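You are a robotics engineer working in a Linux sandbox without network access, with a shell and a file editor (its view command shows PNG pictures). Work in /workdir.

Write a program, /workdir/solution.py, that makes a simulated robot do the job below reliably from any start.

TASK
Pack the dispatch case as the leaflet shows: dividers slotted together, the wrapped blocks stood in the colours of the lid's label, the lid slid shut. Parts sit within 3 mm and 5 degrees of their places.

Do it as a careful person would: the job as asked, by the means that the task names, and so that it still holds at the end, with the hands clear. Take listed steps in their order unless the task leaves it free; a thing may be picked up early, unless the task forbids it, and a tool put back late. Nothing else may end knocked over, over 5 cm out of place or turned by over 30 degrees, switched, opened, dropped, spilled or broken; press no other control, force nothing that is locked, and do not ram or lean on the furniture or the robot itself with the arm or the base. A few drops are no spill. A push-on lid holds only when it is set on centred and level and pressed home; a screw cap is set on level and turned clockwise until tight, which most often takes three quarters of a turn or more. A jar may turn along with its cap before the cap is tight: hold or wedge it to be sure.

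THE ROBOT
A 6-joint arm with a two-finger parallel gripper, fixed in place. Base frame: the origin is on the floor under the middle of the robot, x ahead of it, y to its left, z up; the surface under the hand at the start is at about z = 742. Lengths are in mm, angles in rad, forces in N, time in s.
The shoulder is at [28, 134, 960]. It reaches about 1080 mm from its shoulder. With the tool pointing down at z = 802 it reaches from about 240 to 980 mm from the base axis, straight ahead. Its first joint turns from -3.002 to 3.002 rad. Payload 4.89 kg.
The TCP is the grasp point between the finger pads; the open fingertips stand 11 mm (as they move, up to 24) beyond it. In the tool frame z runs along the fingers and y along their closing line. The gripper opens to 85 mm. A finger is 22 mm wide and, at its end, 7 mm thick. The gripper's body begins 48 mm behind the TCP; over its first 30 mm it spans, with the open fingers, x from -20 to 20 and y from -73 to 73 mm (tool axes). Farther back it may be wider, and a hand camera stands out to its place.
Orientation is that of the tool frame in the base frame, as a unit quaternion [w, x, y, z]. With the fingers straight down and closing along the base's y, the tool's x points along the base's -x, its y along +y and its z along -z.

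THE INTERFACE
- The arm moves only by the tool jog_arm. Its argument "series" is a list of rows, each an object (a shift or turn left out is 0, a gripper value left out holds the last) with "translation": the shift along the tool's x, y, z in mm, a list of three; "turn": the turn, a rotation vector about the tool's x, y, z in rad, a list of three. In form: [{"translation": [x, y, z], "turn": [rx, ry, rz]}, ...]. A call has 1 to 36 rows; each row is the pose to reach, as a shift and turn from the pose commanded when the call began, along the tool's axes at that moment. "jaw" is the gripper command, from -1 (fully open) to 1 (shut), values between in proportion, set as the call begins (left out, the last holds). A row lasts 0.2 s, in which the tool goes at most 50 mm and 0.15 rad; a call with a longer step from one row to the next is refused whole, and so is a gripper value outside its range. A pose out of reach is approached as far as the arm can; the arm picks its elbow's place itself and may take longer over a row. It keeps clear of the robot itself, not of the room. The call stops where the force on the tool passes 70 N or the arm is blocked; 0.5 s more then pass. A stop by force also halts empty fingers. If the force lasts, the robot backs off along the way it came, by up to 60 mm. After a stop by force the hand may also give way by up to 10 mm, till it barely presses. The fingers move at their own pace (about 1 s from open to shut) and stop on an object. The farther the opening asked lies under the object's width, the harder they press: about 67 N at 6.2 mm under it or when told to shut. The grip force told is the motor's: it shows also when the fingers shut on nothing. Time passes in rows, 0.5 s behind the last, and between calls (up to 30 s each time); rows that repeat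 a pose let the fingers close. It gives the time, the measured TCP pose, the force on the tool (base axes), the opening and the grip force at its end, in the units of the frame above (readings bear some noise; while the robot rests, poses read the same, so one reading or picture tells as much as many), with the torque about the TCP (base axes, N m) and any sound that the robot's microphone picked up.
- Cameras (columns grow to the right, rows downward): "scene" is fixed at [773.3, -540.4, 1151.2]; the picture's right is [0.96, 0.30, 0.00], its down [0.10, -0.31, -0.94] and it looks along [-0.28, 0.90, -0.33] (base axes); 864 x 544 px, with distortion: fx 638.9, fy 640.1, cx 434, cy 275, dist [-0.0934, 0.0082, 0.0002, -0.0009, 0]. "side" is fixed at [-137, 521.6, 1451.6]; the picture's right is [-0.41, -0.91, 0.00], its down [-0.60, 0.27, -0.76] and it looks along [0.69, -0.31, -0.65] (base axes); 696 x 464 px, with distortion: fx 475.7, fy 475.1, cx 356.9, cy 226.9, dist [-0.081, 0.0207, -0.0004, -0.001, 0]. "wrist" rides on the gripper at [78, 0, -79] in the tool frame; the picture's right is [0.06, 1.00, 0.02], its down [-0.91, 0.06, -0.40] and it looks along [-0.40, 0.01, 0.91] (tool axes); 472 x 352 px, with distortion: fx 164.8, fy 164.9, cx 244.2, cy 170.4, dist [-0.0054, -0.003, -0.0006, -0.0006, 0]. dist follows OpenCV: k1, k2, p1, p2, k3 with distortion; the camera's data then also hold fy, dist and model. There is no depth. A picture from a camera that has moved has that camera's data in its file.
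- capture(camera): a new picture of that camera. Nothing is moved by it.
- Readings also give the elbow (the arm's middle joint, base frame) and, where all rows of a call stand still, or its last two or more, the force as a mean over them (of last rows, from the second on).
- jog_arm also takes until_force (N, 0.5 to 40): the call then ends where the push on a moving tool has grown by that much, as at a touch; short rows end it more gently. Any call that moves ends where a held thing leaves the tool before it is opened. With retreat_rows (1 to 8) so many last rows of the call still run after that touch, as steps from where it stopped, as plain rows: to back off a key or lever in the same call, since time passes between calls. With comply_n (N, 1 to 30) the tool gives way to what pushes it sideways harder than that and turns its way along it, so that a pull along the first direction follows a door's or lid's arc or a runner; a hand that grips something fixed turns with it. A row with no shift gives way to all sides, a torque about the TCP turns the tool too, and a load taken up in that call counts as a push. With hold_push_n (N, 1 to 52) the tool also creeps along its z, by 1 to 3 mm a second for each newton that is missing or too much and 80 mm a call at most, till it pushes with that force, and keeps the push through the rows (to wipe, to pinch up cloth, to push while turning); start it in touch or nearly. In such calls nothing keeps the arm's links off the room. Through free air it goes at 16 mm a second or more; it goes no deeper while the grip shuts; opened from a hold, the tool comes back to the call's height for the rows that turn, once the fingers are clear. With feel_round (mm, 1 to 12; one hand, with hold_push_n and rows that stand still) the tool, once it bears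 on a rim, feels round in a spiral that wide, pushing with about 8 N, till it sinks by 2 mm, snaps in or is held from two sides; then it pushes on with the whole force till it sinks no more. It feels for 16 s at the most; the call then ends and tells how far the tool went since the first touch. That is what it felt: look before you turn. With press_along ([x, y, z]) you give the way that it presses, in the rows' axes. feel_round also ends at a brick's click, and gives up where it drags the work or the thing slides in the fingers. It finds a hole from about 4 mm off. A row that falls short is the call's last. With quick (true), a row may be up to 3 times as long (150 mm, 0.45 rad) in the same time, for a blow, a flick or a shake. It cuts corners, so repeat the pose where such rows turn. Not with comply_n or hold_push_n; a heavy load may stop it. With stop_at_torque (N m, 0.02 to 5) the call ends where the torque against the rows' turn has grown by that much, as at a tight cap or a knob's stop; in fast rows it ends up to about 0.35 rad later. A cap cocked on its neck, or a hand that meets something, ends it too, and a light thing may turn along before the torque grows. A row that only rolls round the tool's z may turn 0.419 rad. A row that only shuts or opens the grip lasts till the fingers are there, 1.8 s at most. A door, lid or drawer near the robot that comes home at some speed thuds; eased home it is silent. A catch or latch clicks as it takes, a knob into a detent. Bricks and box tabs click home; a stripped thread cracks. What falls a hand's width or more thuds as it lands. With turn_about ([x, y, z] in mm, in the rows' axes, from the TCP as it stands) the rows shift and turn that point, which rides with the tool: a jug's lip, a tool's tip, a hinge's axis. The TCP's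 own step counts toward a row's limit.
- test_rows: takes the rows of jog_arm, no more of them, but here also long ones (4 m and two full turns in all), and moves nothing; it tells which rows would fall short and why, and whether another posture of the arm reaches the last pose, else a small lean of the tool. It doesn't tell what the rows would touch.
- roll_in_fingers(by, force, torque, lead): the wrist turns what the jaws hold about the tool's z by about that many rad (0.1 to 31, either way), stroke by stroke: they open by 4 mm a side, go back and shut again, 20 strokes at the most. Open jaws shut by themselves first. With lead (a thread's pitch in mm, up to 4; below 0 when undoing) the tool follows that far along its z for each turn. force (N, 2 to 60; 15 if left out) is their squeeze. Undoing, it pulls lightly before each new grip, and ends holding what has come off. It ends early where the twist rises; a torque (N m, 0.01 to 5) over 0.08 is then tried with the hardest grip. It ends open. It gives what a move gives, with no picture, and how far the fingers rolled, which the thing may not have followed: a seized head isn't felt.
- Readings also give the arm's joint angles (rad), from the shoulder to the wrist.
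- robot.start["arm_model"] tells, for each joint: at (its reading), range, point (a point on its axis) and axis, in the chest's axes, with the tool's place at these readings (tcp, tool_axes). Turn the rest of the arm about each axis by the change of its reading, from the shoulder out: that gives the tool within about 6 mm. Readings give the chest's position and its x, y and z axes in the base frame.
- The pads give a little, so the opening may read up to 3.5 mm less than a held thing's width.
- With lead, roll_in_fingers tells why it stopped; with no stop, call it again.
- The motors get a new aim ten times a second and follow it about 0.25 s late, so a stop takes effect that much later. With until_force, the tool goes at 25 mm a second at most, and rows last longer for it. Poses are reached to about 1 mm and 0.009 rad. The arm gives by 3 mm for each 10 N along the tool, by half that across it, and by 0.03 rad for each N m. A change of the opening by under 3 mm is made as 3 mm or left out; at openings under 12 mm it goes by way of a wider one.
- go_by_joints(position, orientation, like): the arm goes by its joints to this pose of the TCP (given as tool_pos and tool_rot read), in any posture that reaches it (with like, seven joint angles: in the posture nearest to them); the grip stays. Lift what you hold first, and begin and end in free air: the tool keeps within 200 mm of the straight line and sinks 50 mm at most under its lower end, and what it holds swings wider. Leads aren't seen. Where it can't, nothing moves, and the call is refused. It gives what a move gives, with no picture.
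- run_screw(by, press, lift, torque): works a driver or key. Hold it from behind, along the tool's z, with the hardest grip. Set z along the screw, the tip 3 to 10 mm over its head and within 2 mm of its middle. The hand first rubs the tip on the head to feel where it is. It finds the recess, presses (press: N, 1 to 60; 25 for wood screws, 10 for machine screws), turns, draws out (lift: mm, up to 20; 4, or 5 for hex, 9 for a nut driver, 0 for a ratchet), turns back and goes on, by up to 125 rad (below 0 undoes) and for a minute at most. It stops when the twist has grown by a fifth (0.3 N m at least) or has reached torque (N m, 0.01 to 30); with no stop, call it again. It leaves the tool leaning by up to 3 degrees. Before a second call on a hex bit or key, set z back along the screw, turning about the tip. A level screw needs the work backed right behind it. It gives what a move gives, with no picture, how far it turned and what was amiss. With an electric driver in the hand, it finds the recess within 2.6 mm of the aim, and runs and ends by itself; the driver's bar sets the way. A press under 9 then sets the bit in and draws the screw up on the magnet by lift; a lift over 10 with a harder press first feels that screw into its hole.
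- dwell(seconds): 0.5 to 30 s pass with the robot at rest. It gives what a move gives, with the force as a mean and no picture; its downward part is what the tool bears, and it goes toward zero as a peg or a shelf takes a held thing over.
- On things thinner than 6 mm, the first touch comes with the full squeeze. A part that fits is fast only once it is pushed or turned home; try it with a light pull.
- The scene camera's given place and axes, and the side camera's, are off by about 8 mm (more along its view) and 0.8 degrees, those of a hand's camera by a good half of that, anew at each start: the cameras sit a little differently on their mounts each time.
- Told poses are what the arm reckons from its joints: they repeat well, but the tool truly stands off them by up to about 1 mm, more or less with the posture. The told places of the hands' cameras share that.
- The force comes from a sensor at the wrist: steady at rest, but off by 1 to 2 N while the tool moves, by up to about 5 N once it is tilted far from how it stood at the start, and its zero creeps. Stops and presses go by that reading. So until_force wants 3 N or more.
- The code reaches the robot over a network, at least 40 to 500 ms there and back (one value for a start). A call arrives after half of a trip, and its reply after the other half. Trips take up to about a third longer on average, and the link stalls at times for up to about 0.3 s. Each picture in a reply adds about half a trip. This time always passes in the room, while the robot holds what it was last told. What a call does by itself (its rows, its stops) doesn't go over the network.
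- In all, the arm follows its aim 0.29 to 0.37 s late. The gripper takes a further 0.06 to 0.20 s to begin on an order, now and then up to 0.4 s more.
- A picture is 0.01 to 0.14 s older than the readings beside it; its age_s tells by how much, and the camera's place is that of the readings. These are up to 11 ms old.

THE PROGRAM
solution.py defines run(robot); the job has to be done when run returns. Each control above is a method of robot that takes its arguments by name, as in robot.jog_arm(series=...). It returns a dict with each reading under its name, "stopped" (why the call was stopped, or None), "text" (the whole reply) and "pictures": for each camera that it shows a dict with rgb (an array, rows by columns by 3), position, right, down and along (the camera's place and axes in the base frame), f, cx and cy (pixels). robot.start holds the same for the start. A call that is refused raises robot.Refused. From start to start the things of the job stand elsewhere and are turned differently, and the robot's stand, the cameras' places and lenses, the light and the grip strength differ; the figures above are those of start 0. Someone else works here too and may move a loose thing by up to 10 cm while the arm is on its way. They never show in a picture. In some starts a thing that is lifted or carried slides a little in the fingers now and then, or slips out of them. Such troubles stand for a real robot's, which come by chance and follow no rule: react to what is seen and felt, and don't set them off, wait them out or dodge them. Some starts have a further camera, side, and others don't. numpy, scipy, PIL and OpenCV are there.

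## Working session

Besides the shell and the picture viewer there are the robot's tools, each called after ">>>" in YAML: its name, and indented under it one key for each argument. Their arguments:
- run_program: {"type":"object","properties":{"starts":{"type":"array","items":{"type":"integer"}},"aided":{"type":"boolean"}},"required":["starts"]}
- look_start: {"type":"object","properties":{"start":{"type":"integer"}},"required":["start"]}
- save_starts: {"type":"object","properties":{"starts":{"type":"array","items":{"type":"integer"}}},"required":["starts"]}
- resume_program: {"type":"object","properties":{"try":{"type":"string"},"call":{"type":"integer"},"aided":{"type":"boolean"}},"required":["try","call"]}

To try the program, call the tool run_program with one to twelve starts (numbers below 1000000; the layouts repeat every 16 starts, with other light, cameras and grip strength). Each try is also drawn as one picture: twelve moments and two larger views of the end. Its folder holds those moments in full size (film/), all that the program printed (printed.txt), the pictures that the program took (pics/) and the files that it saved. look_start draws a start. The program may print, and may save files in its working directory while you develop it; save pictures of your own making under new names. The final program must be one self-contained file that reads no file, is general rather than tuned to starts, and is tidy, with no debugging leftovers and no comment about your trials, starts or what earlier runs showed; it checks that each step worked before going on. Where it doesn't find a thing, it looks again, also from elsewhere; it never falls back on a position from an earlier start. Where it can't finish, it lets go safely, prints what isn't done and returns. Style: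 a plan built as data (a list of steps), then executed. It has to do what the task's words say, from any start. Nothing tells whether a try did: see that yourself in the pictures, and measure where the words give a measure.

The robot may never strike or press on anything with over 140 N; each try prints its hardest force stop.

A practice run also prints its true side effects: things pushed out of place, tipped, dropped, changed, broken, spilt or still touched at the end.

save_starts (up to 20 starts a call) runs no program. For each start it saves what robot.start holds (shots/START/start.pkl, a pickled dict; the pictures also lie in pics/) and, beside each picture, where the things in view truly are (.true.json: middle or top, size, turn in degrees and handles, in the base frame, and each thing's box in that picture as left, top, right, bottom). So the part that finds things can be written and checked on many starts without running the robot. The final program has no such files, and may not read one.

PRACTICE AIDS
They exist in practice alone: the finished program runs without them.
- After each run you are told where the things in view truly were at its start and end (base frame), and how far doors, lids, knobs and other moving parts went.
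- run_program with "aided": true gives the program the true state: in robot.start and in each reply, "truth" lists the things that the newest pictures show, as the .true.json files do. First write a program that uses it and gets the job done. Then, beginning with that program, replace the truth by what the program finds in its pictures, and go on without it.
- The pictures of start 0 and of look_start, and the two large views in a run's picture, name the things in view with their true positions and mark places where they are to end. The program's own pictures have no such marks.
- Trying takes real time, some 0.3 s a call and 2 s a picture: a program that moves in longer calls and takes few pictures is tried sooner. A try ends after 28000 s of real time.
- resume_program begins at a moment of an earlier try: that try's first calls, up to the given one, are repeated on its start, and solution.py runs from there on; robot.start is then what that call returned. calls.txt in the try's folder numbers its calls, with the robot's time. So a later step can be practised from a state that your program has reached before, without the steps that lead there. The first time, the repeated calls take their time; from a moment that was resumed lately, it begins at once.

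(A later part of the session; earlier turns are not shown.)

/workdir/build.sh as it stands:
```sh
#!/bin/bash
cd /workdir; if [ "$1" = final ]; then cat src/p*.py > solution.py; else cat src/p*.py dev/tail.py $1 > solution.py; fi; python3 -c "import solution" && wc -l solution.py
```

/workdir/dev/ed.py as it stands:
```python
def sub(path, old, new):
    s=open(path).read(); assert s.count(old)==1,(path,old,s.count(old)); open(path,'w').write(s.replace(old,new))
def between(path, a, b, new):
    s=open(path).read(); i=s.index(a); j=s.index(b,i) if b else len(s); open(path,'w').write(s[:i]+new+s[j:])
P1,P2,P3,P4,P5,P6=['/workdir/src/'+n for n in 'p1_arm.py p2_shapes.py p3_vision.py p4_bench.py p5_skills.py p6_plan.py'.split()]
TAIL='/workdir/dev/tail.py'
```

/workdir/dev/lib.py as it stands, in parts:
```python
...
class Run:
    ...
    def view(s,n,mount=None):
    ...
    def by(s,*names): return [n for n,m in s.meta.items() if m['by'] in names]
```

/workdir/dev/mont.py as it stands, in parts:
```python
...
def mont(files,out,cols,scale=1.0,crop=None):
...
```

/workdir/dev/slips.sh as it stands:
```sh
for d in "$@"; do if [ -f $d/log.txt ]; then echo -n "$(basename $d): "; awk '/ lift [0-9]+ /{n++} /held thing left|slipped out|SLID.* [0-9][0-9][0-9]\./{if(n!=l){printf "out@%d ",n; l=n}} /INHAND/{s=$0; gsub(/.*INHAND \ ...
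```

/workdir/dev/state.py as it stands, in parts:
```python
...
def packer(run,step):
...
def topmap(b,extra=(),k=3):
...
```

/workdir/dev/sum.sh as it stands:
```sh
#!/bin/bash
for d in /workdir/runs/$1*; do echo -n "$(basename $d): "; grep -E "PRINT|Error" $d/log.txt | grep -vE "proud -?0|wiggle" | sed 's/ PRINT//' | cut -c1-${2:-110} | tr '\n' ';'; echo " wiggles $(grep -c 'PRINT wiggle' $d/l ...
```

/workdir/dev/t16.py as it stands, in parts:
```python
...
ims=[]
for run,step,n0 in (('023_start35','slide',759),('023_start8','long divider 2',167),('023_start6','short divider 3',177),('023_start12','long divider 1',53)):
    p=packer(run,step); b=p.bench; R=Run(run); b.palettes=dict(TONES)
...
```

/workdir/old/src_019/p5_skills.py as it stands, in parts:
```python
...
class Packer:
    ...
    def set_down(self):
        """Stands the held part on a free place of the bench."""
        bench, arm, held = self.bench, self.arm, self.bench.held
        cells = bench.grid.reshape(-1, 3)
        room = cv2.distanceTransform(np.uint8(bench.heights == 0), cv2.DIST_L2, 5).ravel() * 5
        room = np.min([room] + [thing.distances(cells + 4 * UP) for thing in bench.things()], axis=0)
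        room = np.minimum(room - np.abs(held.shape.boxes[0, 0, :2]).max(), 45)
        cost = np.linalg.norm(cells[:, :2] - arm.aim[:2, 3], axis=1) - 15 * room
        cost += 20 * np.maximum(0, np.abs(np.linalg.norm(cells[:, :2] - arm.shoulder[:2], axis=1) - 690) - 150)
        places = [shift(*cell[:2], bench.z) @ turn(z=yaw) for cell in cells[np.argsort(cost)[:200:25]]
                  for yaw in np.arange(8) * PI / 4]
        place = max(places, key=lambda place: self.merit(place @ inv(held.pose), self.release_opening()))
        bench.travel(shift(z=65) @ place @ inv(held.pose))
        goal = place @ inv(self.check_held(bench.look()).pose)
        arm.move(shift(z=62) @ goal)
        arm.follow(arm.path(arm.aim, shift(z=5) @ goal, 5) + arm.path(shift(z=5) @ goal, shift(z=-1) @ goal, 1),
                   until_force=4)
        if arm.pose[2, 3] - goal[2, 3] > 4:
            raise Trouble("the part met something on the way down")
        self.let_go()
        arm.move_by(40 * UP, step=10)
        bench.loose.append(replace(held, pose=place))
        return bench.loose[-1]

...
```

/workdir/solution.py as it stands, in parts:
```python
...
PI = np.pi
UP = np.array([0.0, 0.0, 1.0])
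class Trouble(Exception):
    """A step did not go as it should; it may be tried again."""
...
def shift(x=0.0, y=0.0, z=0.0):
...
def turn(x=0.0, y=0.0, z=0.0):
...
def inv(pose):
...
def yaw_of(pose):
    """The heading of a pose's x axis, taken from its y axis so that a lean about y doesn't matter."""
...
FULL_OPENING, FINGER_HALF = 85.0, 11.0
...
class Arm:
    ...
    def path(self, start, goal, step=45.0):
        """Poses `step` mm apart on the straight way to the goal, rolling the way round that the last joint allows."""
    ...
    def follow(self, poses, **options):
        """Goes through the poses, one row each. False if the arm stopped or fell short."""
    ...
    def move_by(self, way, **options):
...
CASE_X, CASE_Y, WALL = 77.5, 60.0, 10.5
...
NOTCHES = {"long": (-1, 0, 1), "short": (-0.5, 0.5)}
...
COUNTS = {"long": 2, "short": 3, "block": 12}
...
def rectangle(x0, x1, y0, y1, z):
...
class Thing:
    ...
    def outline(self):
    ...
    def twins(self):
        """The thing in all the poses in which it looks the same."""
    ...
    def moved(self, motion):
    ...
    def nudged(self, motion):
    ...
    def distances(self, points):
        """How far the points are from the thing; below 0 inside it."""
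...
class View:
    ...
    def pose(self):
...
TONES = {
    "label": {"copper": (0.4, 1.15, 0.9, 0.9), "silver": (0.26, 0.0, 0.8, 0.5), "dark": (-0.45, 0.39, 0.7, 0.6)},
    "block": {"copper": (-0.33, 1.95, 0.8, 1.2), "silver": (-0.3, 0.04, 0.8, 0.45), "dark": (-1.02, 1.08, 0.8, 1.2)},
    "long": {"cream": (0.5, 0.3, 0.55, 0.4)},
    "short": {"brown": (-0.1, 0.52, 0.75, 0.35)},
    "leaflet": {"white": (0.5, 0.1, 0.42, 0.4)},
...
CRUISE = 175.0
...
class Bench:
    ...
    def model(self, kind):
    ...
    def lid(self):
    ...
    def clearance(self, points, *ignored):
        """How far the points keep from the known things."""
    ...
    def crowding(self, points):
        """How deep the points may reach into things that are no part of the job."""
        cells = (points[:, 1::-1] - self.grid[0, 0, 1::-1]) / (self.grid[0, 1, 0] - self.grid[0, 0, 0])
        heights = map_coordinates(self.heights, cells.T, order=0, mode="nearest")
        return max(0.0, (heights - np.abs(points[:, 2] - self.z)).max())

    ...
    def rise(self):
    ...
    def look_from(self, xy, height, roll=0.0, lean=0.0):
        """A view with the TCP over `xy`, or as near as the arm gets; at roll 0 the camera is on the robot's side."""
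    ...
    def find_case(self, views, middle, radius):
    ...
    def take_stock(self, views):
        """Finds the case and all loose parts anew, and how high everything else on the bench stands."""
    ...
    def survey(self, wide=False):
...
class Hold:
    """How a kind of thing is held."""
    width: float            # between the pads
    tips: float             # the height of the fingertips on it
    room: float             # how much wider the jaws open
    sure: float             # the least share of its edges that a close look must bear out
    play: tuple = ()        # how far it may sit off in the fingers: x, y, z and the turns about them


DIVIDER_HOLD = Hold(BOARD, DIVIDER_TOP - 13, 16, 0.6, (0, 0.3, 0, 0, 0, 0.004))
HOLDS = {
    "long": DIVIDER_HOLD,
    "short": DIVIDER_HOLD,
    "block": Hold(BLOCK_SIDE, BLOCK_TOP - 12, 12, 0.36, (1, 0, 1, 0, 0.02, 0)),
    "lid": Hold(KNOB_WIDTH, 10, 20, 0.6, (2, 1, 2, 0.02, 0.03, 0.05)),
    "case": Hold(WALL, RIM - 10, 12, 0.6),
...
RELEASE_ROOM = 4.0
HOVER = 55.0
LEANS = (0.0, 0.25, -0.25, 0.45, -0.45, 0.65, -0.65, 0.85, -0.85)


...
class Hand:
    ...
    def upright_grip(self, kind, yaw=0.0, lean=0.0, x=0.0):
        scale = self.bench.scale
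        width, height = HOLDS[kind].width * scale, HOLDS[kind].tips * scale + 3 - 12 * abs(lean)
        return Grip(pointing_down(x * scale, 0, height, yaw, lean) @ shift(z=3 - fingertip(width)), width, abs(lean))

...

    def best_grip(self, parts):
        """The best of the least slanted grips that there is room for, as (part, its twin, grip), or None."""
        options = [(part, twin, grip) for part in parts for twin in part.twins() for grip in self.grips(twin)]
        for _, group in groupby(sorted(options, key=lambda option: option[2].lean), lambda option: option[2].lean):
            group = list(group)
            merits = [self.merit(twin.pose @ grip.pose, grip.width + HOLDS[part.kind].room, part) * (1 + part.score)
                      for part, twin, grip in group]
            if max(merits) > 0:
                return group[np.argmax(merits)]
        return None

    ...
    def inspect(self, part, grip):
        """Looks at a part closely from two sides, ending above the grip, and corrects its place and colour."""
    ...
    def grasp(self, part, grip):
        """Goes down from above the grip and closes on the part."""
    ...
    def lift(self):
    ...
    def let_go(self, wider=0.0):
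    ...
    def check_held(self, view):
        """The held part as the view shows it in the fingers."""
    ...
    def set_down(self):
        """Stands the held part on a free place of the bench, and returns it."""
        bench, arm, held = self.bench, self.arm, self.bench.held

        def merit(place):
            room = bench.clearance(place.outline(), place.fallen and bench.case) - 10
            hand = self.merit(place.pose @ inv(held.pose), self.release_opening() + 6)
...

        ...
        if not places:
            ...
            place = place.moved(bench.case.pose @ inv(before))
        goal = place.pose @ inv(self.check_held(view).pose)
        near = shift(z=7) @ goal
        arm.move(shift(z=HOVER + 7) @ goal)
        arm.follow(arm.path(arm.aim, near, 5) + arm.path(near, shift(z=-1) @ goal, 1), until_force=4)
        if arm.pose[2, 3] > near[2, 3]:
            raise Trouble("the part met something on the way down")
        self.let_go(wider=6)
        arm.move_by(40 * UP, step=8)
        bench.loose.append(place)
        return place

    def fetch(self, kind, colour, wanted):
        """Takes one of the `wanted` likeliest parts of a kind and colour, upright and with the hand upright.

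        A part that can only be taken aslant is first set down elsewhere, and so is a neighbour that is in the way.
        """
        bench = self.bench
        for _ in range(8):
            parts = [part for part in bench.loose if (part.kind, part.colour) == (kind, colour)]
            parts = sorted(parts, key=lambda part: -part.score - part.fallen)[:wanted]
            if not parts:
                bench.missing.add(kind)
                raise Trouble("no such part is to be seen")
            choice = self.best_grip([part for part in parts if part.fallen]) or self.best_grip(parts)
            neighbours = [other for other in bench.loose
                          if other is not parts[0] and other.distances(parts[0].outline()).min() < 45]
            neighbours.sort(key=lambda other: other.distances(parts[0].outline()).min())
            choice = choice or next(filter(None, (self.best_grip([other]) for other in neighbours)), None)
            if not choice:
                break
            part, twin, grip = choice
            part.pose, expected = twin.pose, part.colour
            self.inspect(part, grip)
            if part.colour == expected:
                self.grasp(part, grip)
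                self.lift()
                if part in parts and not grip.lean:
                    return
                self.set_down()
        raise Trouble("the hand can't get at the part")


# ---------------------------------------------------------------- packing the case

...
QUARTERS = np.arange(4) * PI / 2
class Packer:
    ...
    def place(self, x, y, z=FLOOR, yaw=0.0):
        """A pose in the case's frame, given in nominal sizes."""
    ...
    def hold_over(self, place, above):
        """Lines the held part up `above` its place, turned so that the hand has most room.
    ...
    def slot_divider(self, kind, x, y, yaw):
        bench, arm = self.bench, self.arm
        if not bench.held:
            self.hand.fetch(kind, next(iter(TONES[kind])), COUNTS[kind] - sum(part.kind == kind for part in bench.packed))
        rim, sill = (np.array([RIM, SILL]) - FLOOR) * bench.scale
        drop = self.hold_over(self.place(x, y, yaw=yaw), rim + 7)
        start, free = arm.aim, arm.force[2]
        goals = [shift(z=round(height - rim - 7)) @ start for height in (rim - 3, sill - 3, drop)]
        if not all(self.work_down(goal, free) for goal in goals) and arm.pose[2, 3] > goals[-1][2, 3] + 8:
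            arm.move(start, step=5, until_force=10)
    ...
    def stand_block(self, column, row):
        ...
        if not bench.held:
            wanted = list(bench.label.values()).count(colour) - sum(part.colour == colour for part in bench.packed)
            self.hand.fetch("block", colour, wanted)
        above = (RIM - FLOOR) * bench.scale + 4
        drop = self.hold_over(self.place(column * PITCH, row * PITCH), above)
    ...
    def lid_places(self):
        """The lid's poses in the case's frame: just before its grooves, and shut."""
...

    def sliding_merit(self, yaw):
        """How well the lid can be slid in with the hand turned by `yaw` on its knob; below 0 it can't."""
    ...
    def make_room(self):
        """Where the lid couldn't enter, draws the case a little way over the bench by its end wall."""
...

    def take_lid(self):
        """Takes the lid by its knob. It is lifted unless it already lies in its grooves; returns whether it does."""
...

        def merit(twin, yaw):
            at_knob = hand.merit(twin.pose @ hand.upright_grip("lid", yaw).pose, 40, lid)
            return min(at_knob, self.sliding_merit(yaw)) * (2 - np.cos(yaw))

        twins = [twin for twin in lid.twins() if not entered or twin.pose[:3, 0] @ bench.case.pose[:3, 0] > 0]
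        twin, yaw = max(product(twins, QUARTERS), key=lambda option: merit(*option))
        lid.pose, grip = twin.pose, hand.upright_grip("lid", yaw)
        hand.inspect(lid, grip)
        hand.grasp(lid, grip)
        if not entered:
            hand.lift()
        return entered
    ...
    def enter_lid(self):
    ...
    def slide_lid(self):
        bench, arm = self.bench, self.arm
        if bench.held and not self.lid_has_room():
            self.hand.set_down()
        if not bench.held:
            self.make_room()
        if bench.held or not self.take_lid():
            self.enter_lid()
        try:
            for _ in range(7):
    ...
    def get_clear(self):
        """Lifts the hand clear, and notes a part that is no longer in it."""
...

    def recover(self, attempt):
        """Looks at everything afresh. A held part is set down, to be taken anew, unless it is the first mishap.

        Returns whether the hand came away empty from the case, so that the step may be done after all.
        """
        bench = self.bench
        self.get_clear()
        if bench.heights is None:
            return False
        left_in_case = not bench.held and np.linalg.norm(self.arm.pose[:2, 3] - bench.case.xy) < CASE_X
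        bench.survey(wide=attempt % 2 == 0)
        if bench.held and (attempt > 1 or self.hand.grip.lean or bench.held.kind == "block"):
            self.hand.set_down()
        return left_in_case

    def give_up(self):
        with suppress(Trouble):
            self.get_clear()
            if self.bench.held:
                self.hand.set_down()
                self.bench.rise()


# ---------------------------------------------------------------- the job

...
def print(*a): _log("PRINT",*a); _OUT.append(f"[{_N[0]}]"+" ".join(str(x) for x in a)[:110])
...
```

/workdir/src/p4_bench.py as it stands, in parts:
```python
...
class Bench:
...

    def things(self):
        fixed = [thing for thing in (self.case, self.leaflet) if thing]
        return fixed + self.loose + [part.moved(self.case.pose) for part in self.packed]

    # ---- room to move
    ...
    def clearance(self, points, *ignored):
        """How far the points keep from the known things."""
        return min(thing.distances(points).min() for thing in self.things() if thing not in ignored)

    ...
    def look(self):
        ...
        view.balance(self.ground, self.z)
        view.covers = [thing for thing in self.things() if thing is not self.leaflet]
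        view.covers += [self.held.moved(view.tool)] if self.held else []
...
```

View /workdir/dev/a.png

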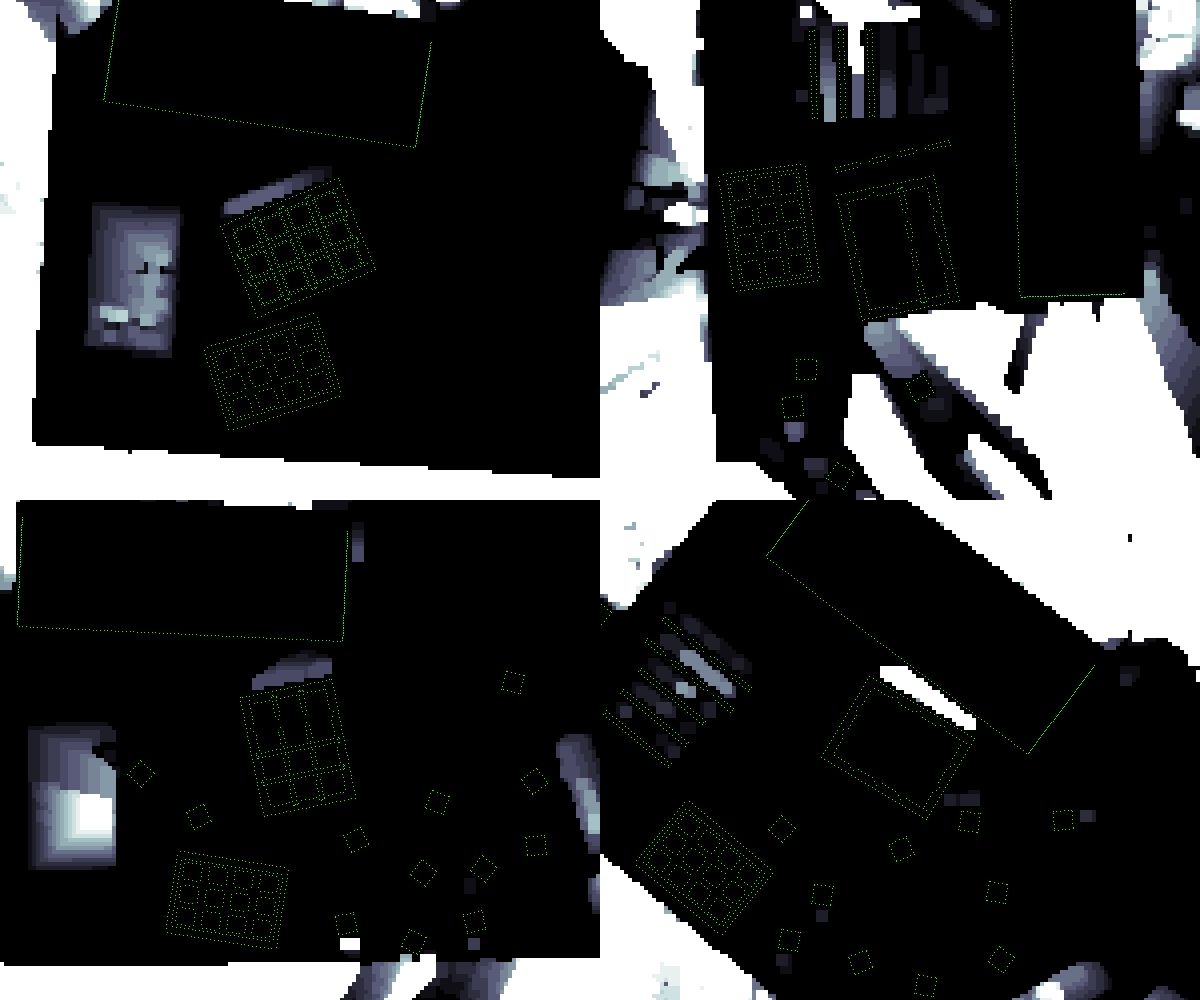

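```bash
cd /workdir/dev; cat > e3.py <<'EOF'
from ed import *
sub(P5,'''    sure: float             # the least share of its edges that a close look must bear out
''','''    sure: float             # the least share of its edges that a close look must bear out
    slant: float = -12.0    # how much higher the fingertips go for each rad that the hand leans
''')
sub(P5,'16, 0.6, (0, 0.3','16, 0.62, play=(0, 0.3')
sub(P5,'12, 0.36, (1, 0, 1','12, 0.36, play=(1, 0, 1')
sub(P5,'20, 0.6, (2, 1, 2','20, 0.6, FINGER_HALF, play=(2, 1, 4')
sub(P5,'HOLDS[kind].tips * scale + 3 - 12 * abs(lean)','HOLDS[kind].tips * scale + 3 + HOLDS[kind].slant * abs(lean)')
sub(P5,'''HOVER = 55.0
''','''HOVER = 55.0
SAG = 12.0              # how far a part may slide down in the fingers and still be held
''')
sub(P5,'''    def best_grip(self, parts):''','''    def best_grip(self, parts, *ignored):''')
sub(P5,'''            merits = [self.merit(twin.pose @ grip.pose, grip.width + HOLDS[part.kind].room, part) * (1 + part.score)
                      for part, twin, grip in group]
''','''            merits = [self.merit(twin.pose @ grip.pose, grip.width + HOLDS[part.kind].room, part, *ignored)
                      * (1 + part.score) for part, twin, grip in group]
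''')
between(P5,'        goal = place.pose @ inv(self.check_held(view).pose)','# ---------------------------------------------------------------- packing','''        goal = place.pose @ inv(self.check_held(view).pose)
        near = shift(z=SAG) @ goal
        arm.move(shift(z=HOVER + 7) @ goal)
        arm.follow(arm.path(arm.aim, near, 5) + arm.path(near, shift(z=-1) @ goal, 1), until_force=4)
        if held.kind in NOTCHES and not place.fallen and arm.pose[2, 3] > goal[2, 3] + 3:
            arm.move(goal, step=1.5, until_force=18)      # levels a divider that hangs askew
        self.let_go(wider=6)
        arm.move_by(40 * UP, step=8)
        bench.loose.append(place)

    # ---- making room

    def roomier_place(self, suits):
        """The nearest pose to which the case can be drawn so that `suits()` holds, with a little to spare."""
        bench, case = self.bench, self.bench.case
        sides = [point for z in (2, 30, 60) for edge in rectangle(-CASE_X, CASE_X, -CASE_Y, CASE_Y, z)
                 for point in np.linspace(*edge, 32)]

        def drawn(x, y, yaw):
            return case.nudged(shift(x, y) @ turn(z=yaw))

        def passes(move):
            points = drawn(*move).points(sides)
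            return bench.clearance(points, case) > 3 and not bench.crowding(points[case.distances(points) > 35])

        moves = np.array(list(product(range(-140, 141, 20), range(-140, 141, 20), (0, -0.2, 0.2, -0.4, 0.4))))
        for move in sorted(moves, key=lambda move: np.linalg.norm(move * (1, 1, 100))):
            if all(passes(move * part) for part in (1, 0.75, 0.5, 0.25)):
                bench.case = drawn(*0.85 * move)
                suited = suits() and self.wall_grip(case.pose, drawn(*move).pose)
                bench.case = case
                if suited:
                    return drawn(*move).pose
        raise Trouble("there is no room to move the case")

    def wall_grip(self, *poses):
        """A grip on the case's end wall that the hand has room for with the case at each of the poses, or None."""
        def merit(grip):
            return min(self.merit(pose @ grip.pose, 25, self.bench.case) for pose in poses)

        grip = max((self.upright_grip("case", yaw, x=WALL / 2 - CASE_X) for yaw in (PI / 2, -PI / 2)), key=merit)
        return grip if merit(grip) > 0 else None

    def draw_case(self, suits):
        """Draws the case a little way over the bench by its end wall."""
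        bench = self.bench
        goal = self.roomier_place(suits)
        grip = self.wall_grip(bench.case.pose, goal)
        self.inspect(bench.case, grip)
        self.grasp(bench.case, grip)
        self.arm.move(goal @ grip.pose, step=3, rest=1, until_force=20)
        self.let_go(wider=6)
        self.arm.move_by(30 * UP, step=10)
        bench.case.pose = goal
        bench.find_case([bench.look_from(bench.case.xy, CRUISE, roll) for roll in (-1, 1)], bench.case.xy, 150)

    def clear_way_to(self, part):
        """Moves what keeps the hand from a part: the case, or else a neighbour."""
        others = [other for other in self.bench.loose if other is not part]
        others = sorted(others, key=lambda other: other.distances(part.outline()).min())[:5]
        if self.best_grip([part], *others):
            culprits = [other for other in others if self.best_grip([part], other)] + others
            choice = next(filter(None, (self.best_grip([other]) for other in culprits)), None)
            if choice:
                return self.take(*choice) and self.set_down()
        elif self.best_grip([part], self.bench.case, *others):
            return self.draw_case(lambda: self.best_grip([part], *others))
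        raise Trouble("the hand can't get at the part")

    # ---- fetching

    def take(self, part, twin, grip):
        """Takes and lifts a part, unless it proves to be of another colour from near by. Returns whether it did."""
        part.pose, expected = twin.pose, part.colour
        self.inspect(part, grip)
        if part.colour == expected:
            self.grasp(part, grip)
            self.lift()
        return part.colour == expected

    def fetch(self, kind, colour, wanted):
        """Takes one of the `wanted` likeliest parts of a kind and colour, upright and with the hand upright.

        A part that can only be taken aslant is first set down elsewhere.
        """
        bench = self.bench
        for _ in range(8):
            parts = [part for part in bench.loose if (part.kind, part.colour) == (kind, colour)]
            parts = sorted(parts, key=lambda part: -part.score - part.fallen)[:wanted]
            if not parts:
                bench.missing.add(kind)
                raise Trouble("no such part is to be seen")
            choice = self.best_grip([part for part in parts if part.fallen]) or self.best_grip(parts)
            if not choice:
                self.clear_way_to(parts[0])
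            elif self.take(*choice):
                if not self.grip.lean:
                    return
                self.set_down()
        raise Trouble("the hand can't get at the part")


''')
sub(P5,'"""Stands the held part on a free place of the bench, and returns it."""','"""Stands the held part on a free place of the bench."""')
sub(P4,'''return max(0.0, (heights - np.abs(points[:, 2] - self.z)).max())''','''return (heights - np.abs(points[:, 2] - self.z)).max(initial=0.0)''')
sub(P5,'''        drop = self.hold_over(self.place(x, y, yaw=yaw), rim + 7)
        start, free = arm.aim, arm.force[2]
        goals = [shift(z=round(height - rim - 7)) @ start for height in (rim - 3, sill - 3, drop)]
''','''        above = rim + SAG + 2
        drop = self.hold_over(self.place(x, y, yaw=yaw), above)
        start, free = arm.aim, arm.force[2]
        goals = [shift(z=round(height - above)) @ start for height in (rim - 3, sill - 3, drop)]
''')
between(P5,'    def sliding_merit(','    def take_lid(','''    def knob_grips(self):
        """The grips on the lid's knob with which there is room to slide it in, each with its merit."""
        bench = self.bench
        entry, shut = (bench.case.pose @ place for place in self.lid_places())
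        if bench.clearance(bench.model("lid").moved(entry).outline(), bench.case, bench.lid) > 8:
            for lean, yaw in product(LEANS[:5], QUARTERS):
                grip = self.hand.upright_grip("lid", yaw, lean)
                merit = min(self.hand.merit(pose @ grip.pose, 30, bench.lid) for pose in (entry, shift(z=3) @ shut))
                if merit > 0:
                    yield grip, merit * (2 - np.cos(yaw)) / (1 + 6 * abs(lean))

    def lid_has_room(self):
        return any(self.knob_grips())

''')
between(P5,'''
        def merit(twin, yaw):
            at_knob''','        hand.inspect(lid, grip)','''        twins = [twin for twin in lid.twins() if not entered or twin.pose[:3, 0] @ bench.case.pose[:3, 0] > 0]
        options = [(merit * hand.merit(twin.pose @ grip.pose, 40, lid), twin.pose, grip)
                   for twin, (grip, merit) in product(twins, self.knob_grips())]
        if not any(merit > 0 for merit, *_ in options):
            raise Trouble("the hand has no room at the lid")
        _, lid.pose, grip = max(options, key=lambda option: option[0])
''')
sub(P5,'''        if bench.held and not self.lid_has_room():
            self.hand.set_down()
        if not bench.held:
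            self.make_room()
        if bench.held or not self.take_lid():
            self.enter_lid()
''','''        if not self.lid_has_room():
            bench.survey()
        if not self.lid_has_room():
            self.hand.draw_case(self.lid_has_room)
        if not self.take_lid():
            self.enter_lid()
''')
sub(P5,'''        if not bench.held:
            self.hand.fetch(kind, next(iter(TONES[kind])), COUNTS[kind] - sum(part.kind == kind for part in bench.packed))
''','''        self.hand.fetch(kind, next(iter(TONES[kind])), COUNTS[kind] - sum(part.kind == kind for part in bench.packed))
''')
sub(P5,'''        if not bench.held:
            wanted = list(bench.label.values()).count(colour) - sum(part.colour == colour for part in bench.packed)
            self.hand.fetch("block", colour, wanted)
''','''        wanted = list(bench.label.values()).count(colour) - sum(part.colour == colour for part in bench.packed)
        self.hand.fetch("block", colour, wanted)
''')
between(P5,'    def recover(',None,'''    def recover(self, attempt):
        """Looks at everything afresh, and sets a held part down to be taken anew.

        Returns whether the hand came away empty from the case, so that the step may be done after all.
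        """
        bench = self.bench
        self.get_clear()
        if bench.heights is None:
            return False
        left_in_case = not bench.held and np.linalg.norm(self.arm.pose[:2, 3] - bench.case.xy) < CASE_X
        bench.survey(wide=attempt % 2 == 0)
        if bench.held:
            self.hand.set_down()
        return left_in_case

    def give_up(self):
        """Sets down what the hand still holds, and lifts the hand clear."""
        for _ in range(3):
            with suppress(Trouble):
                self.get_clear()
                if self.bench.held:
                    self.hand.set_down()
                return self.bench.rise()
''')
EOF
python3 e3.py; cd ..; ./build.sh; python3 -m pyflakes solution.py 2>&1 | head; cd dev; cat > t17.py <<'EOF'
from state import *
p=packer('023_start35','slide'); print([(round(np.degrees(yaw_of(g.pose))),g.lean,round(m,2)) for g,m in p.knob_grips()])
p=packer('023_start6','short divider 3'); b=p.bench; R=Run('023_start6'); b.palettes=dict(TONES)
b.loose=[]; b.take_stock([R.view(n) for n in sorted(R.meta) if n<=177][-9:]); b.loose=b.loose[:1]
t=time.time(); g=p.hand.roomier_place(p.lid_has_room); d=inv(b.case.pose)@g; print(d[:3,3],yaw_of(d),time.time()-t)
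ims=[topmap(b,[replace(b.case,pose=g),b.model('lid').moved(g@p.lid_places()[0])],k=4)[250:750,200:800]]
p=packer('023_start8','long divider 2'); b=p.bench; R=Run('023_start8'); b.palettes=dict(TONES)
b.loose=[]; b.take_stock([R.view(n) for n in sorted(R.meta) if n<=141][-9:]); part=[x for x in b.loose if x.kind=='long'][0]
t=time.time(); g=p.hand.roomier_place(lambda:p.hand.best_grip([part])); d=inv(b.case.pose)@g; print(d[:3,3],yaw_of(d),time.time()-t)
ims+=[topmap(b,[replace(b.case,pose=g)],k=4)[250:750,200:800]]
mont(ims,'a.png',2)
EOF
python3 t17.py | sed 's/np.float64//g'
```

```text
1732 solution.py
python3.13: No module named pyflakes
[(0, 0.25, (4.58)), (90, 0.25, (2.88)), (-180, 0.25, (0.97)), (-90, 0.25, (2.17)), (0, 0.45, (3.09)), (90, 0.45, (1.93)), (-180, 0.45, (0.65)), (-90, 0.45, (1.48))]Traceback (most recent call last):
  File "/workdir/dev/t17.py", line 5, in <module>
    t=time.time(); g=p.hand.roomier_place(p.lid_has_room); d=inv(b.case.pose)@g; print(d[:3,3],yaw_of(d),time.time()-t)
                     ~~~~~~~~~~~~~~~~~~~~^^^^^^^^^^^^^^^^
  File "/workdir/src/p5_skills.py", line 245, in roomier_place
    raise Trouble("there is no room to move the case")
lib.Trouble: there is no room to move the case
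```

View /workdir/dev/a.png

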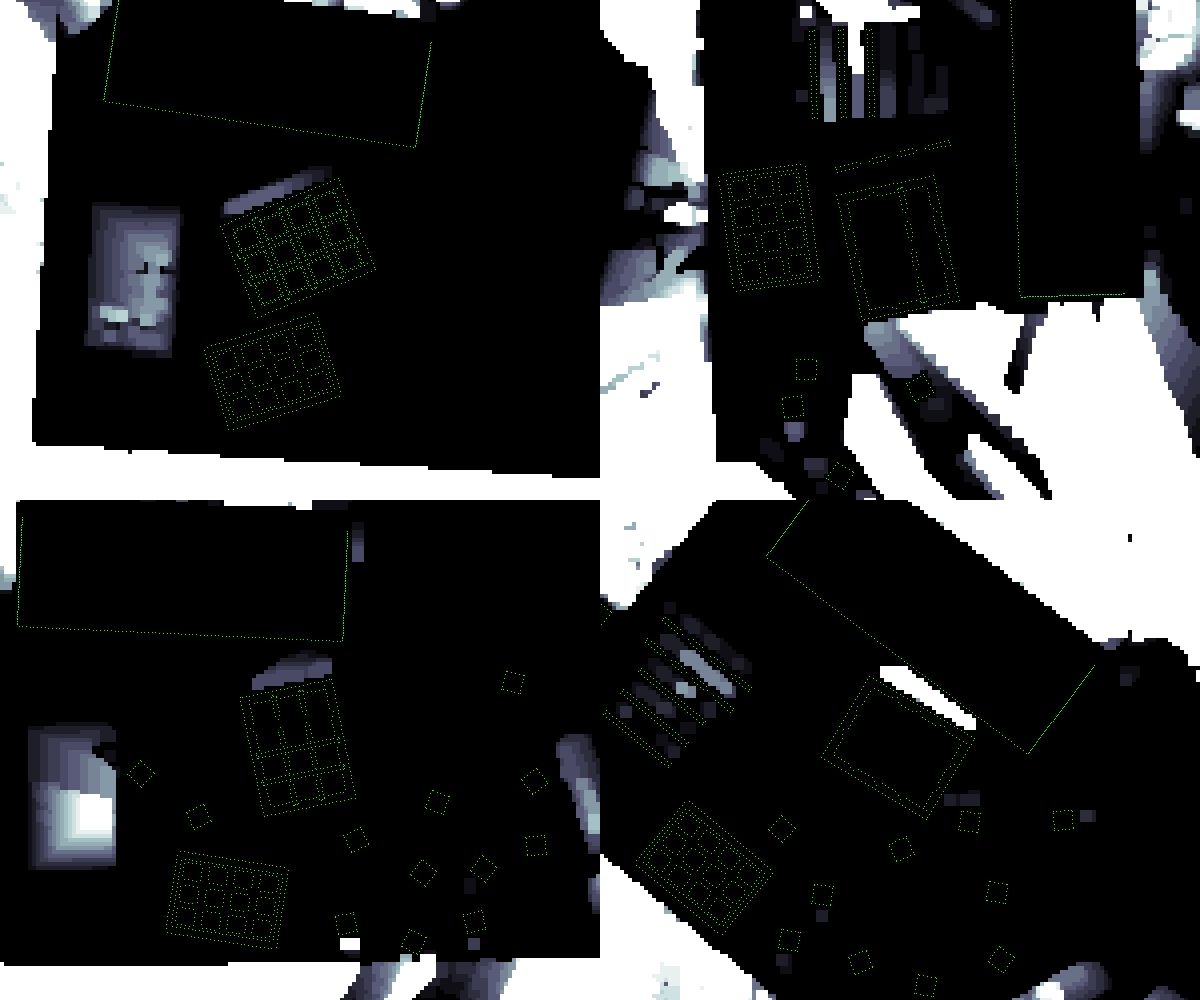

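```bash
cd /workdir/dev; cat > e4.py <<'EOF'
from ed import *
sub(P4,'''    def things(self):
        fixed = [thing for thing in (self.case, self.leaflet) if thing]
        return fixed + self.loose + [part.moved(self.case.pose) for part in self.packed]
''','''    def things(self, *ignored):
        """All known things but the ignored ones; what is packed goes with the case."""
        things = [thing for thing in [self.case, self.leaflet] + self.loose if thing and thing not in ignored]
        return things + [part.moved(self.case.pose) for part in self.packed if self.case in things]
''')
sub(P4,'for thing in self.things() if thing not in ignored)','for thing in self.things(*ignored))')
sub(P4,'[thing for thing in self.things() if thing is not self.leaflet]','self.things(self.leaflet)')
EOF
python3 e4.py; python3 t17.py | sed 's/np.float64//g' | tail -2
```

```text
[-80.   0.   0.] 0.4 0.9950709342956543
[40. -0.  0.] 4.609388377212225e-17 1.1394875049591064
```

View /workdir/dev/a.png

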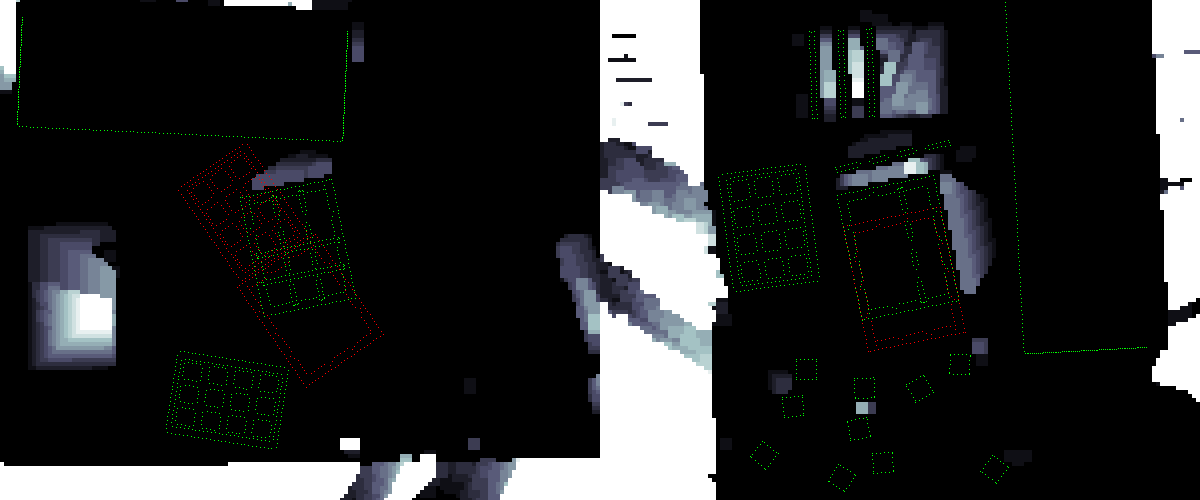

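```bash
cd /workdir; ./build.sh
```

```text
1733 solution.py
```

>>> run_program:
  starts: [22,35,12,8]
  aided: true

```text
start 22: the program ran to its end; ended at 1359 s after 792 calls; force stops 0; side effects: none; picture: runs/024_start22/film.png
truly, at the start (base frame, mm): dispatch case middle [277.0, 640.0, 787.0], turned 101.0 degrees; long divider middle [0.0, 510.0, 767.0], turned 1.0 degrees; long divider middle [-1.0, 578.0, 767.0], turned -179.0 degrees; short divider middle [-2.0, 612.0, 767.0], turned 1.0 degrees; short divider middle [-1.0, 544.0, 767.0], turned 1.0 degrees; short divider middle [-2.0, 646.0, 767.0], turned -179.0 degrees; copper wrapped block middle [501.0, 424.0, 775.0], turned 103.0 degrees; silver wrapped block middle [156.0, 555.0, 775.0], turned 23.0 degrees; dark wrapped block middle [576.0, 600.0, 775.0], turned 39.0 degrees; silver wrapped block middle [549.0, 723.0, 775.0], turned -103.0 degrees; dark wrapped block middle [425.0, 399.0, 775.0], turned -25.0 degrees; copper wrapped block middle [353.0, 526.0, 775.0], turned 116.0 degrees; copper wrapped block middle [437.0, 485.0, 775.0], turned 142.0 degrees; dark wrapped block middle [512.0, 490.0, 775.0], turned -128.0 degrees; silver wrapped block middle [84.0, 608.0, 775.0], turned 138.0 degrees; dark wrapped block middle [455.0, 573.0, 775.0], turned 159.0 degrees
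truly, at the end (base frame, mm): dispatch case middle [380.0, 650.0, 787.0], turned 76.0 degrees; long divider middle [364.0, 655.0, 771.0], turned 76.0 degrees; long divider middle [397.0, 646.0, 771.0], turned -104.0 degrees; short divider middle [381.0, 651.0, 771.0], turned -14.0 degrees; short divider middle [389.0, 684.0, 771.0], turned -14.0 degrees; short divider middle [372.0, 617.0, 771.0], turned 166.0 degrees; copper wrapped block middle [425.0, 692.0, 783.0], turned -14.0 degrees; silver wrapped block middle [342.0, 642.0, 783.0], turned -14.0 degrees; dark wrapped block middle [352.0, 675.0, 783.0], turned -14.0 degrees; silver wrapped block middle [418.0, 659.0, 783.0], turned 166.0 degrees; dark wrapped block middle [409.0, 625.0, 783.0], turned -104.0 degrees; copper wrapped block middle [376.0, 634.0, 783.0], turned 166.0 degrees; copper wrapped block middle [335.0, 608.0, 783.0], turned 166.0 degrees; dark wrapped block middle [393.0, 701.0, 783.0], turned -104.0 degrees; silver wrapped block middle [402.0, 592.0, 783.0], turned 76.0 degrees; dark wrapped block middle [369.0, 601.0, 783.0], turned 166.0 degrees
[792]The case is packed and shut. cpu 132

start 35: the program ran to its end; ended at 1464 s after 829 calls; force stops 0; side effects: none; picture: runs/024_start35/film.png
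truly, at the start (base frame, mm): dispatch case middle [339.0, 756.0, 788.0], turned 22.0 degrees; long divider middle [135.0, 749.0, 767.0], turned -4.0 degrees; long divider middle [128.0, 642.0, 767.0], turned -4.0 degrees; short divider middle [137.0, 785.0, 767.0], turned -4.0 degrees; short divider middle [123.0, 679.0, 767.0], turned -4.0 degrees; short divider middle [133.0, 713.0, 767.0], turned -4.0 degrees; copper wrapped block middle [722.0, 542.0, 776.0], turned 81.0 degrees; silver wrapped block middle [481.0, 841.0, 776.0], turned -128.0 degrees; dark wrapped block middle [461.0, 544.0, 776.0], turned 86.0 degrees; silver wrapped block middle [521.0, 611.0, 776.0], turned 176.0 degrees; dark wrapped block middle [645.0, 631.0, 776.0], turned -26.0 degrees; copper wrapped block middle [597.0, 663.0, 776.0], turned 153.0 degrees; copper wrapped block middle [603.0, 517.0, 776.0], turned -172.0 degrees; dark wrapped block middle [741.0, 744.0, 776.0], turned 139.0 degrees; silver wrapped block middle [594.0, 593.0, 776.0], turned 53.0 degrees; dark wrapped block middle [579.0, 754.0, 776.0], turned -160.0 degrees
truly, at the end (base frame, mm): dispatch case middle [287.0, 737.0, 788.0], turned 22.0 degrees; long divider middle [294.0, 721.0, 771.0], turned 22.0 degrees; long divider middle [280.0, 754.0, 771.0], turned 22.0 degrees; short divider middle [254.0, 724.0, 771.0], turned 112.0 degrees; short divider middle [287.0, 737.0, 771.0], turned 111.0 degrees; short divider middle [320.0, 751.0, 771.0], turned 112.0 degrees; copper wrapped block middle [270.0, 731.0, 784.0], turned 112.0 degrees; silver wrapped block middle [318.0, 712.0, 784.0], turned -70.0 degrees; dark wrapped block middle [237.0, 717.0, 784.0], turned 22.0 degrees; silver wrapped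 block middle [324.0, 791.0, 784.0], turned -158.0 degrees; dark wrapped block middle [291.0, 777.0, 784.0], turned 21.0 degrees; copper wrapped block middle [224.0, 752.0, 784.0], turned 113.0 degrees; copper wrapped block middle [304.0, 745.0, 784.0], turned 112.0 degrees; dark wrapped block middle [284.0, 698.0, 784.0], turned -158.0 degrees; silver wrapped block middle [257.0, 765.0, 784.0], turned 112.0 degrees; dark wrapped block middle [336.0, 756.0, 784.0], turned -160.0 degrees
[829]The case is packed and shut. cpu 78

start 12: the program ran to its end; ended at 1065 s after 646 calls; force stops 0; side effects: none; picture: runs/024_start12/film.png
truly, at the start (base frame, mm): dispatch case middle [552.0, 420.0, 773.0], turned -31.0 degrees; long divider middle [356.0, 533.0, 753.0], turned -39.0 degrees; long divider middle [378.0, 559.0, 753.0], turned -39.0 degrees; short divider middle [291.0, 453.0, 753.0], turned -39.0 degrees; short divider middle [312.0, 480.0, 753.0], turned -39.0 degrees; short divider middle [334.0, 506.0, 753.0], turned -39.0 degrees; copper wrapped block middle [746.0, 178.0, 762.0], turned 143.0 degrees; silver wrapped block middle [651.0, 145.0, 762.0], turned -100.0 degrees; dark wrapped block middle [597.0, 69.0, 762.0], turned 39.0 degrees; silver wrapped block middle [570.0, 174.0, 762.0], turned 21.0 degrees; dark wrapped block middle [522.0, 258.0, 762.0], turned -7.0 degrees; copper wrapped block middle [706.0, 350.0, 762.0], turned 171.0 degrees; copper wrapped block middle [481.0, 202.0, 762.0], turned 168.0 degrees; dark wrapped block middle [823.0, 352.0, 762.0], turned -84.0 degrees; silver wrapped block middle [668.0, 80.0, 762.0], turned 62.0 degrees; dark wrapped block middle [472.0, 341.0, 762.0],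 turned 138.0 degrees
truly, at the end (base frame, mm): dispatch case middle [552.0, 419.0, 773.0], turned -30.0 degrees; long divider middle [560.0, 433.0, 757.0], turned -30.0 degrees; long divider middle [543.0, 404.0, 757.0], turned -30.0 degrees; short divider middle [552.0, 419.0, 757.0], turned 61.0 degrees; short divider middle [522.0, 436.0, 757.0], turned 60.0 degrees; short divider middle [581.0, 402.0, 757.0], turned 60.0 degrees; copper wrapped block middle [536.0, 427.0, 770.0], turned -119.0 degrees; silver wrapped block middle [490.0, 415.0, 770.0], turned -27.0 degrees; dark wrapped block middle [521.0, 397.0, 770.0], turned 60.0 degrees; silver wrapped block middle [614.0, 423.0, 770.0], turned 61.0 degrees; dark wrapped block middle [597.0, 393.0, 770.0], turned -30.0 degrees; copper wrapped block middle [524.0, 475.0, 770.0], turned -118.0 degrees; copper wrapped block middle [581.0, 364.0, 770.0], turned -119.0 degrees; dark wrapped block middle [584.0, 441.0, 770.0], turned -30.0 degrees; silver wrapped block middle [550.0, 380.0, 770.0], turned 150.0 degrees; dark wrapped block middle [506.0, 445.0, 770.0], turned 60.0 degrees
[646]The case is packed and shut. cpu 44

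start 8: the program ran to its end; ended at 1132 s after 631 calls; force stops 0; side effects: none; picture: runs/024_start8/film.png
truly, at the start (base frame, mm): dispatch case middle [575.0, 199.0, 776.0], turned -79.0 degrees; long divider middle [577.0, 419.0, 756.0], turned -88.0 degrees; long divider middle [613.0, 420.0, 756.0], turned -88.0 degrees; short divider middle [469.0, 415.0, 756.0], turned -88.0 degrees; short divider middle [505.0, 416.0, 756.0], turned -88.0 degrees; short divider middle [541.0, 418.0, 756.0], turned -88.0 degrees; copper wrapped block middle [556.0, -70.0, 765.0], turned 5.0 degrees; silver wrapped block middle [602.0, 23.0, 765.0], turned -61.0 degrees; dark wrapped block middle [652.0, 53.0, 765.0], turned 88.0 degrees; silver wrapped block middle [505.0, -88.0, 765.0], turned -123.0 degrees; dark wrapped block middle [444.0, 1.0, 765.0], turned -84.0 degrees; copper wrapped block middle [461.0, 47.0, 765.0], turned -2.0 degrees; copper wrapped block middle [696.0, -78.0, 765.0], turned 142.0 degrees; dark wrapped block middle [533.0, 23.0, 765.0], turned -87.0 degrees; silver wrapped block middle [408.0, -60.0, 765.0], turned -39.0 degrees; dark wrapped block middle [392.0, -204.0, 765.0], turned -35.0 degrees
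truly, at the end (base frame, mm): dispatch case middle [575.0, 200.0, 776.0], turned -79.0 degrees; long divider middle [557.0, 197.0, 760.0], turned 101.0 degrees; long divider middle [592.0, 204.0, 760.0], turned 102.0 degrees; short divider middle [567.0, 235.0, 760.0], turned -168.0 degrees; short divider middle [575.0, 200.0, 760.0], turned -168.0 degrees; short divider middle [582.0, 165.0, 760.0], turned -169.0 degrees; copper wrapped block middle [572.0, 218.0, 772.0], turned 12.0 degrees; silver wrapped block middle [620.0, 155.0, 772.0], turned -79.0 degrees; dark wrapped block middle [613.0, 190.0, 772.0], turned 101.0 degrees; silver wrapped block middle [606.0, 226.0, 772.0], turned -78.0 degrees; dark wrapped block middle [587.0, 146.0, 772.0], turned -78.0 degrees; copper wrapped block middle [550.0, 141.0, 772.0], turned 12.0 degrees; copper wrapped block middle [599.0, 261.0, 772.0], turned -169.0 degrees; dark wrapped block middle [563.0, 254.0, 772.0], turned 102.0 degrees; silver wrapped block middle [542.0, 175.0, 772.0], turned 11.0 degrees; dark wrapped block middle [535.0, 211.0, 772.0], turned 102.0 degrees
[631]The case is packed and shut. cpu 46
```

```bash
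cd /workdir; dev/sum.sh 024 200; dev/slips.sh runs/024*; cd dev; python3 evalu.py 024; cd ..; for s in 22 35; do grep -E "TRUTH dispatch|draw_case|=====.*lid|PRINT lid" runs/024_start$s/log.txt | cut -c1-150; done
```

```text
024_start12: [646] lid [ 0.6 -0.6 -0.4] 0.97;[646] The case is packed and shut.; wiggles 7
024_start22: [34] find the parts and read the label: the case is not where it was;[80] slot in long divider 2: no such part is to be seen;[112] long proud -inf;[130] slot in long divider 2: the part is not where it was;[792] lid [ 0.5  0.3 -0.6] 0.94;[792] The case is packed and shut.; wiggles 5
024_start35: [744] slide the lid shut: the part is not where it was;[792] slide the lid shut: the case is not where it was;[813] lid [ 0.1 -2.2  4.3] 0.29;[829] lid [ 0.8 -0.2 -0.6] 0.97;[829] The case is packed and shut.; wiggles 1
024_start8: [631] lid [ 0.7  0.3 -0.7] 0.92;[631] The case is packed and shut.; wiggles 0
024_start12:  lifts 18	024_start22:  lifts 19	024_start35:  lifts 22
024_start8:  lifts 18		
024_start12 c-ds dc-d sdsc blocks 10 [1.6, 3.0, 0.0, -3.0] div 5 [1.1, 1.0, 0.0, -16.0]
024_start22 csd- dc-d sdsc blocks 10 [1.5, 0.0, 0.0, -4.0] div 5 [1.4, 0.0, 0.0, -16.0]
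024_start35 csds dccd -ds- blocks 10 [1.9, 2.0, 0.0, -4.0] div 5 [0.7, 1.0, 0.0, -17.0]
024_start8 csds dc-d -dsc blocks 10 [2.0, 1.0, 0.0, -4.0] div 5 [1.2, 1.0, 0.0, -16.0]
[0] TRUTH dispatch case [277.0, 640.0, 787.0] 101.0 [747.0, 826.0]
[33] TRUTH dispatch case [340.0, 647.0, 787.0] 99.0 [747.0, 826.0]
[732] ===== slide the lid shut
[758] TRUTH dispatch case [380.0, 652.0, 787.0] 76.0 [747.0, 826.0]
[758] draw_case 1275 6 {'until_force': 20} t 1302.5 [364.4, 583.9, 839.7] F [-1.1, 0.1, 0.7] T [-0.33, 0.0, 0.02] op 10.4 64.1  
[760] draw_case 1277 3  t 1305.0 [364.2, 583.4, 870.0] F [0.8, 0.2, -0.5] T [-0.02, 0.12, -0.03] op 20.4 0.0  
[792] PRINT lid [ 0.5  0.3 -0.6] 0.94
[0] TRUTH dispatch case [339.0, 756.0, 788.0] 22.0 [747.0, 830.0]
[740] ===== slide the lid shut
[763] ===== slide the lid shut
[776] TRUTH dispatch case [336.0, 754.0, 788.0] 22.0 [747.0, 830.0]
[785] TRUTH dispatch case [332.0, 753.0, 788.0] 22.0 [747.0, 830.0]
[787] TRUTH dispatch case [325.0, 751.0, 788.0] 21.0 [747.0, 830.0]
[789] TRUTH dispatch case [289.0, 737.0, 789.0] 21.0 [747.0, 831.0]
[813] PRINT lid [ 0.1 -2.2  4.3] 0.29
[813] ===== slide the lid shut
[829] PRINT lid [ 0.8 -0.2 -0.6] 0.97
```

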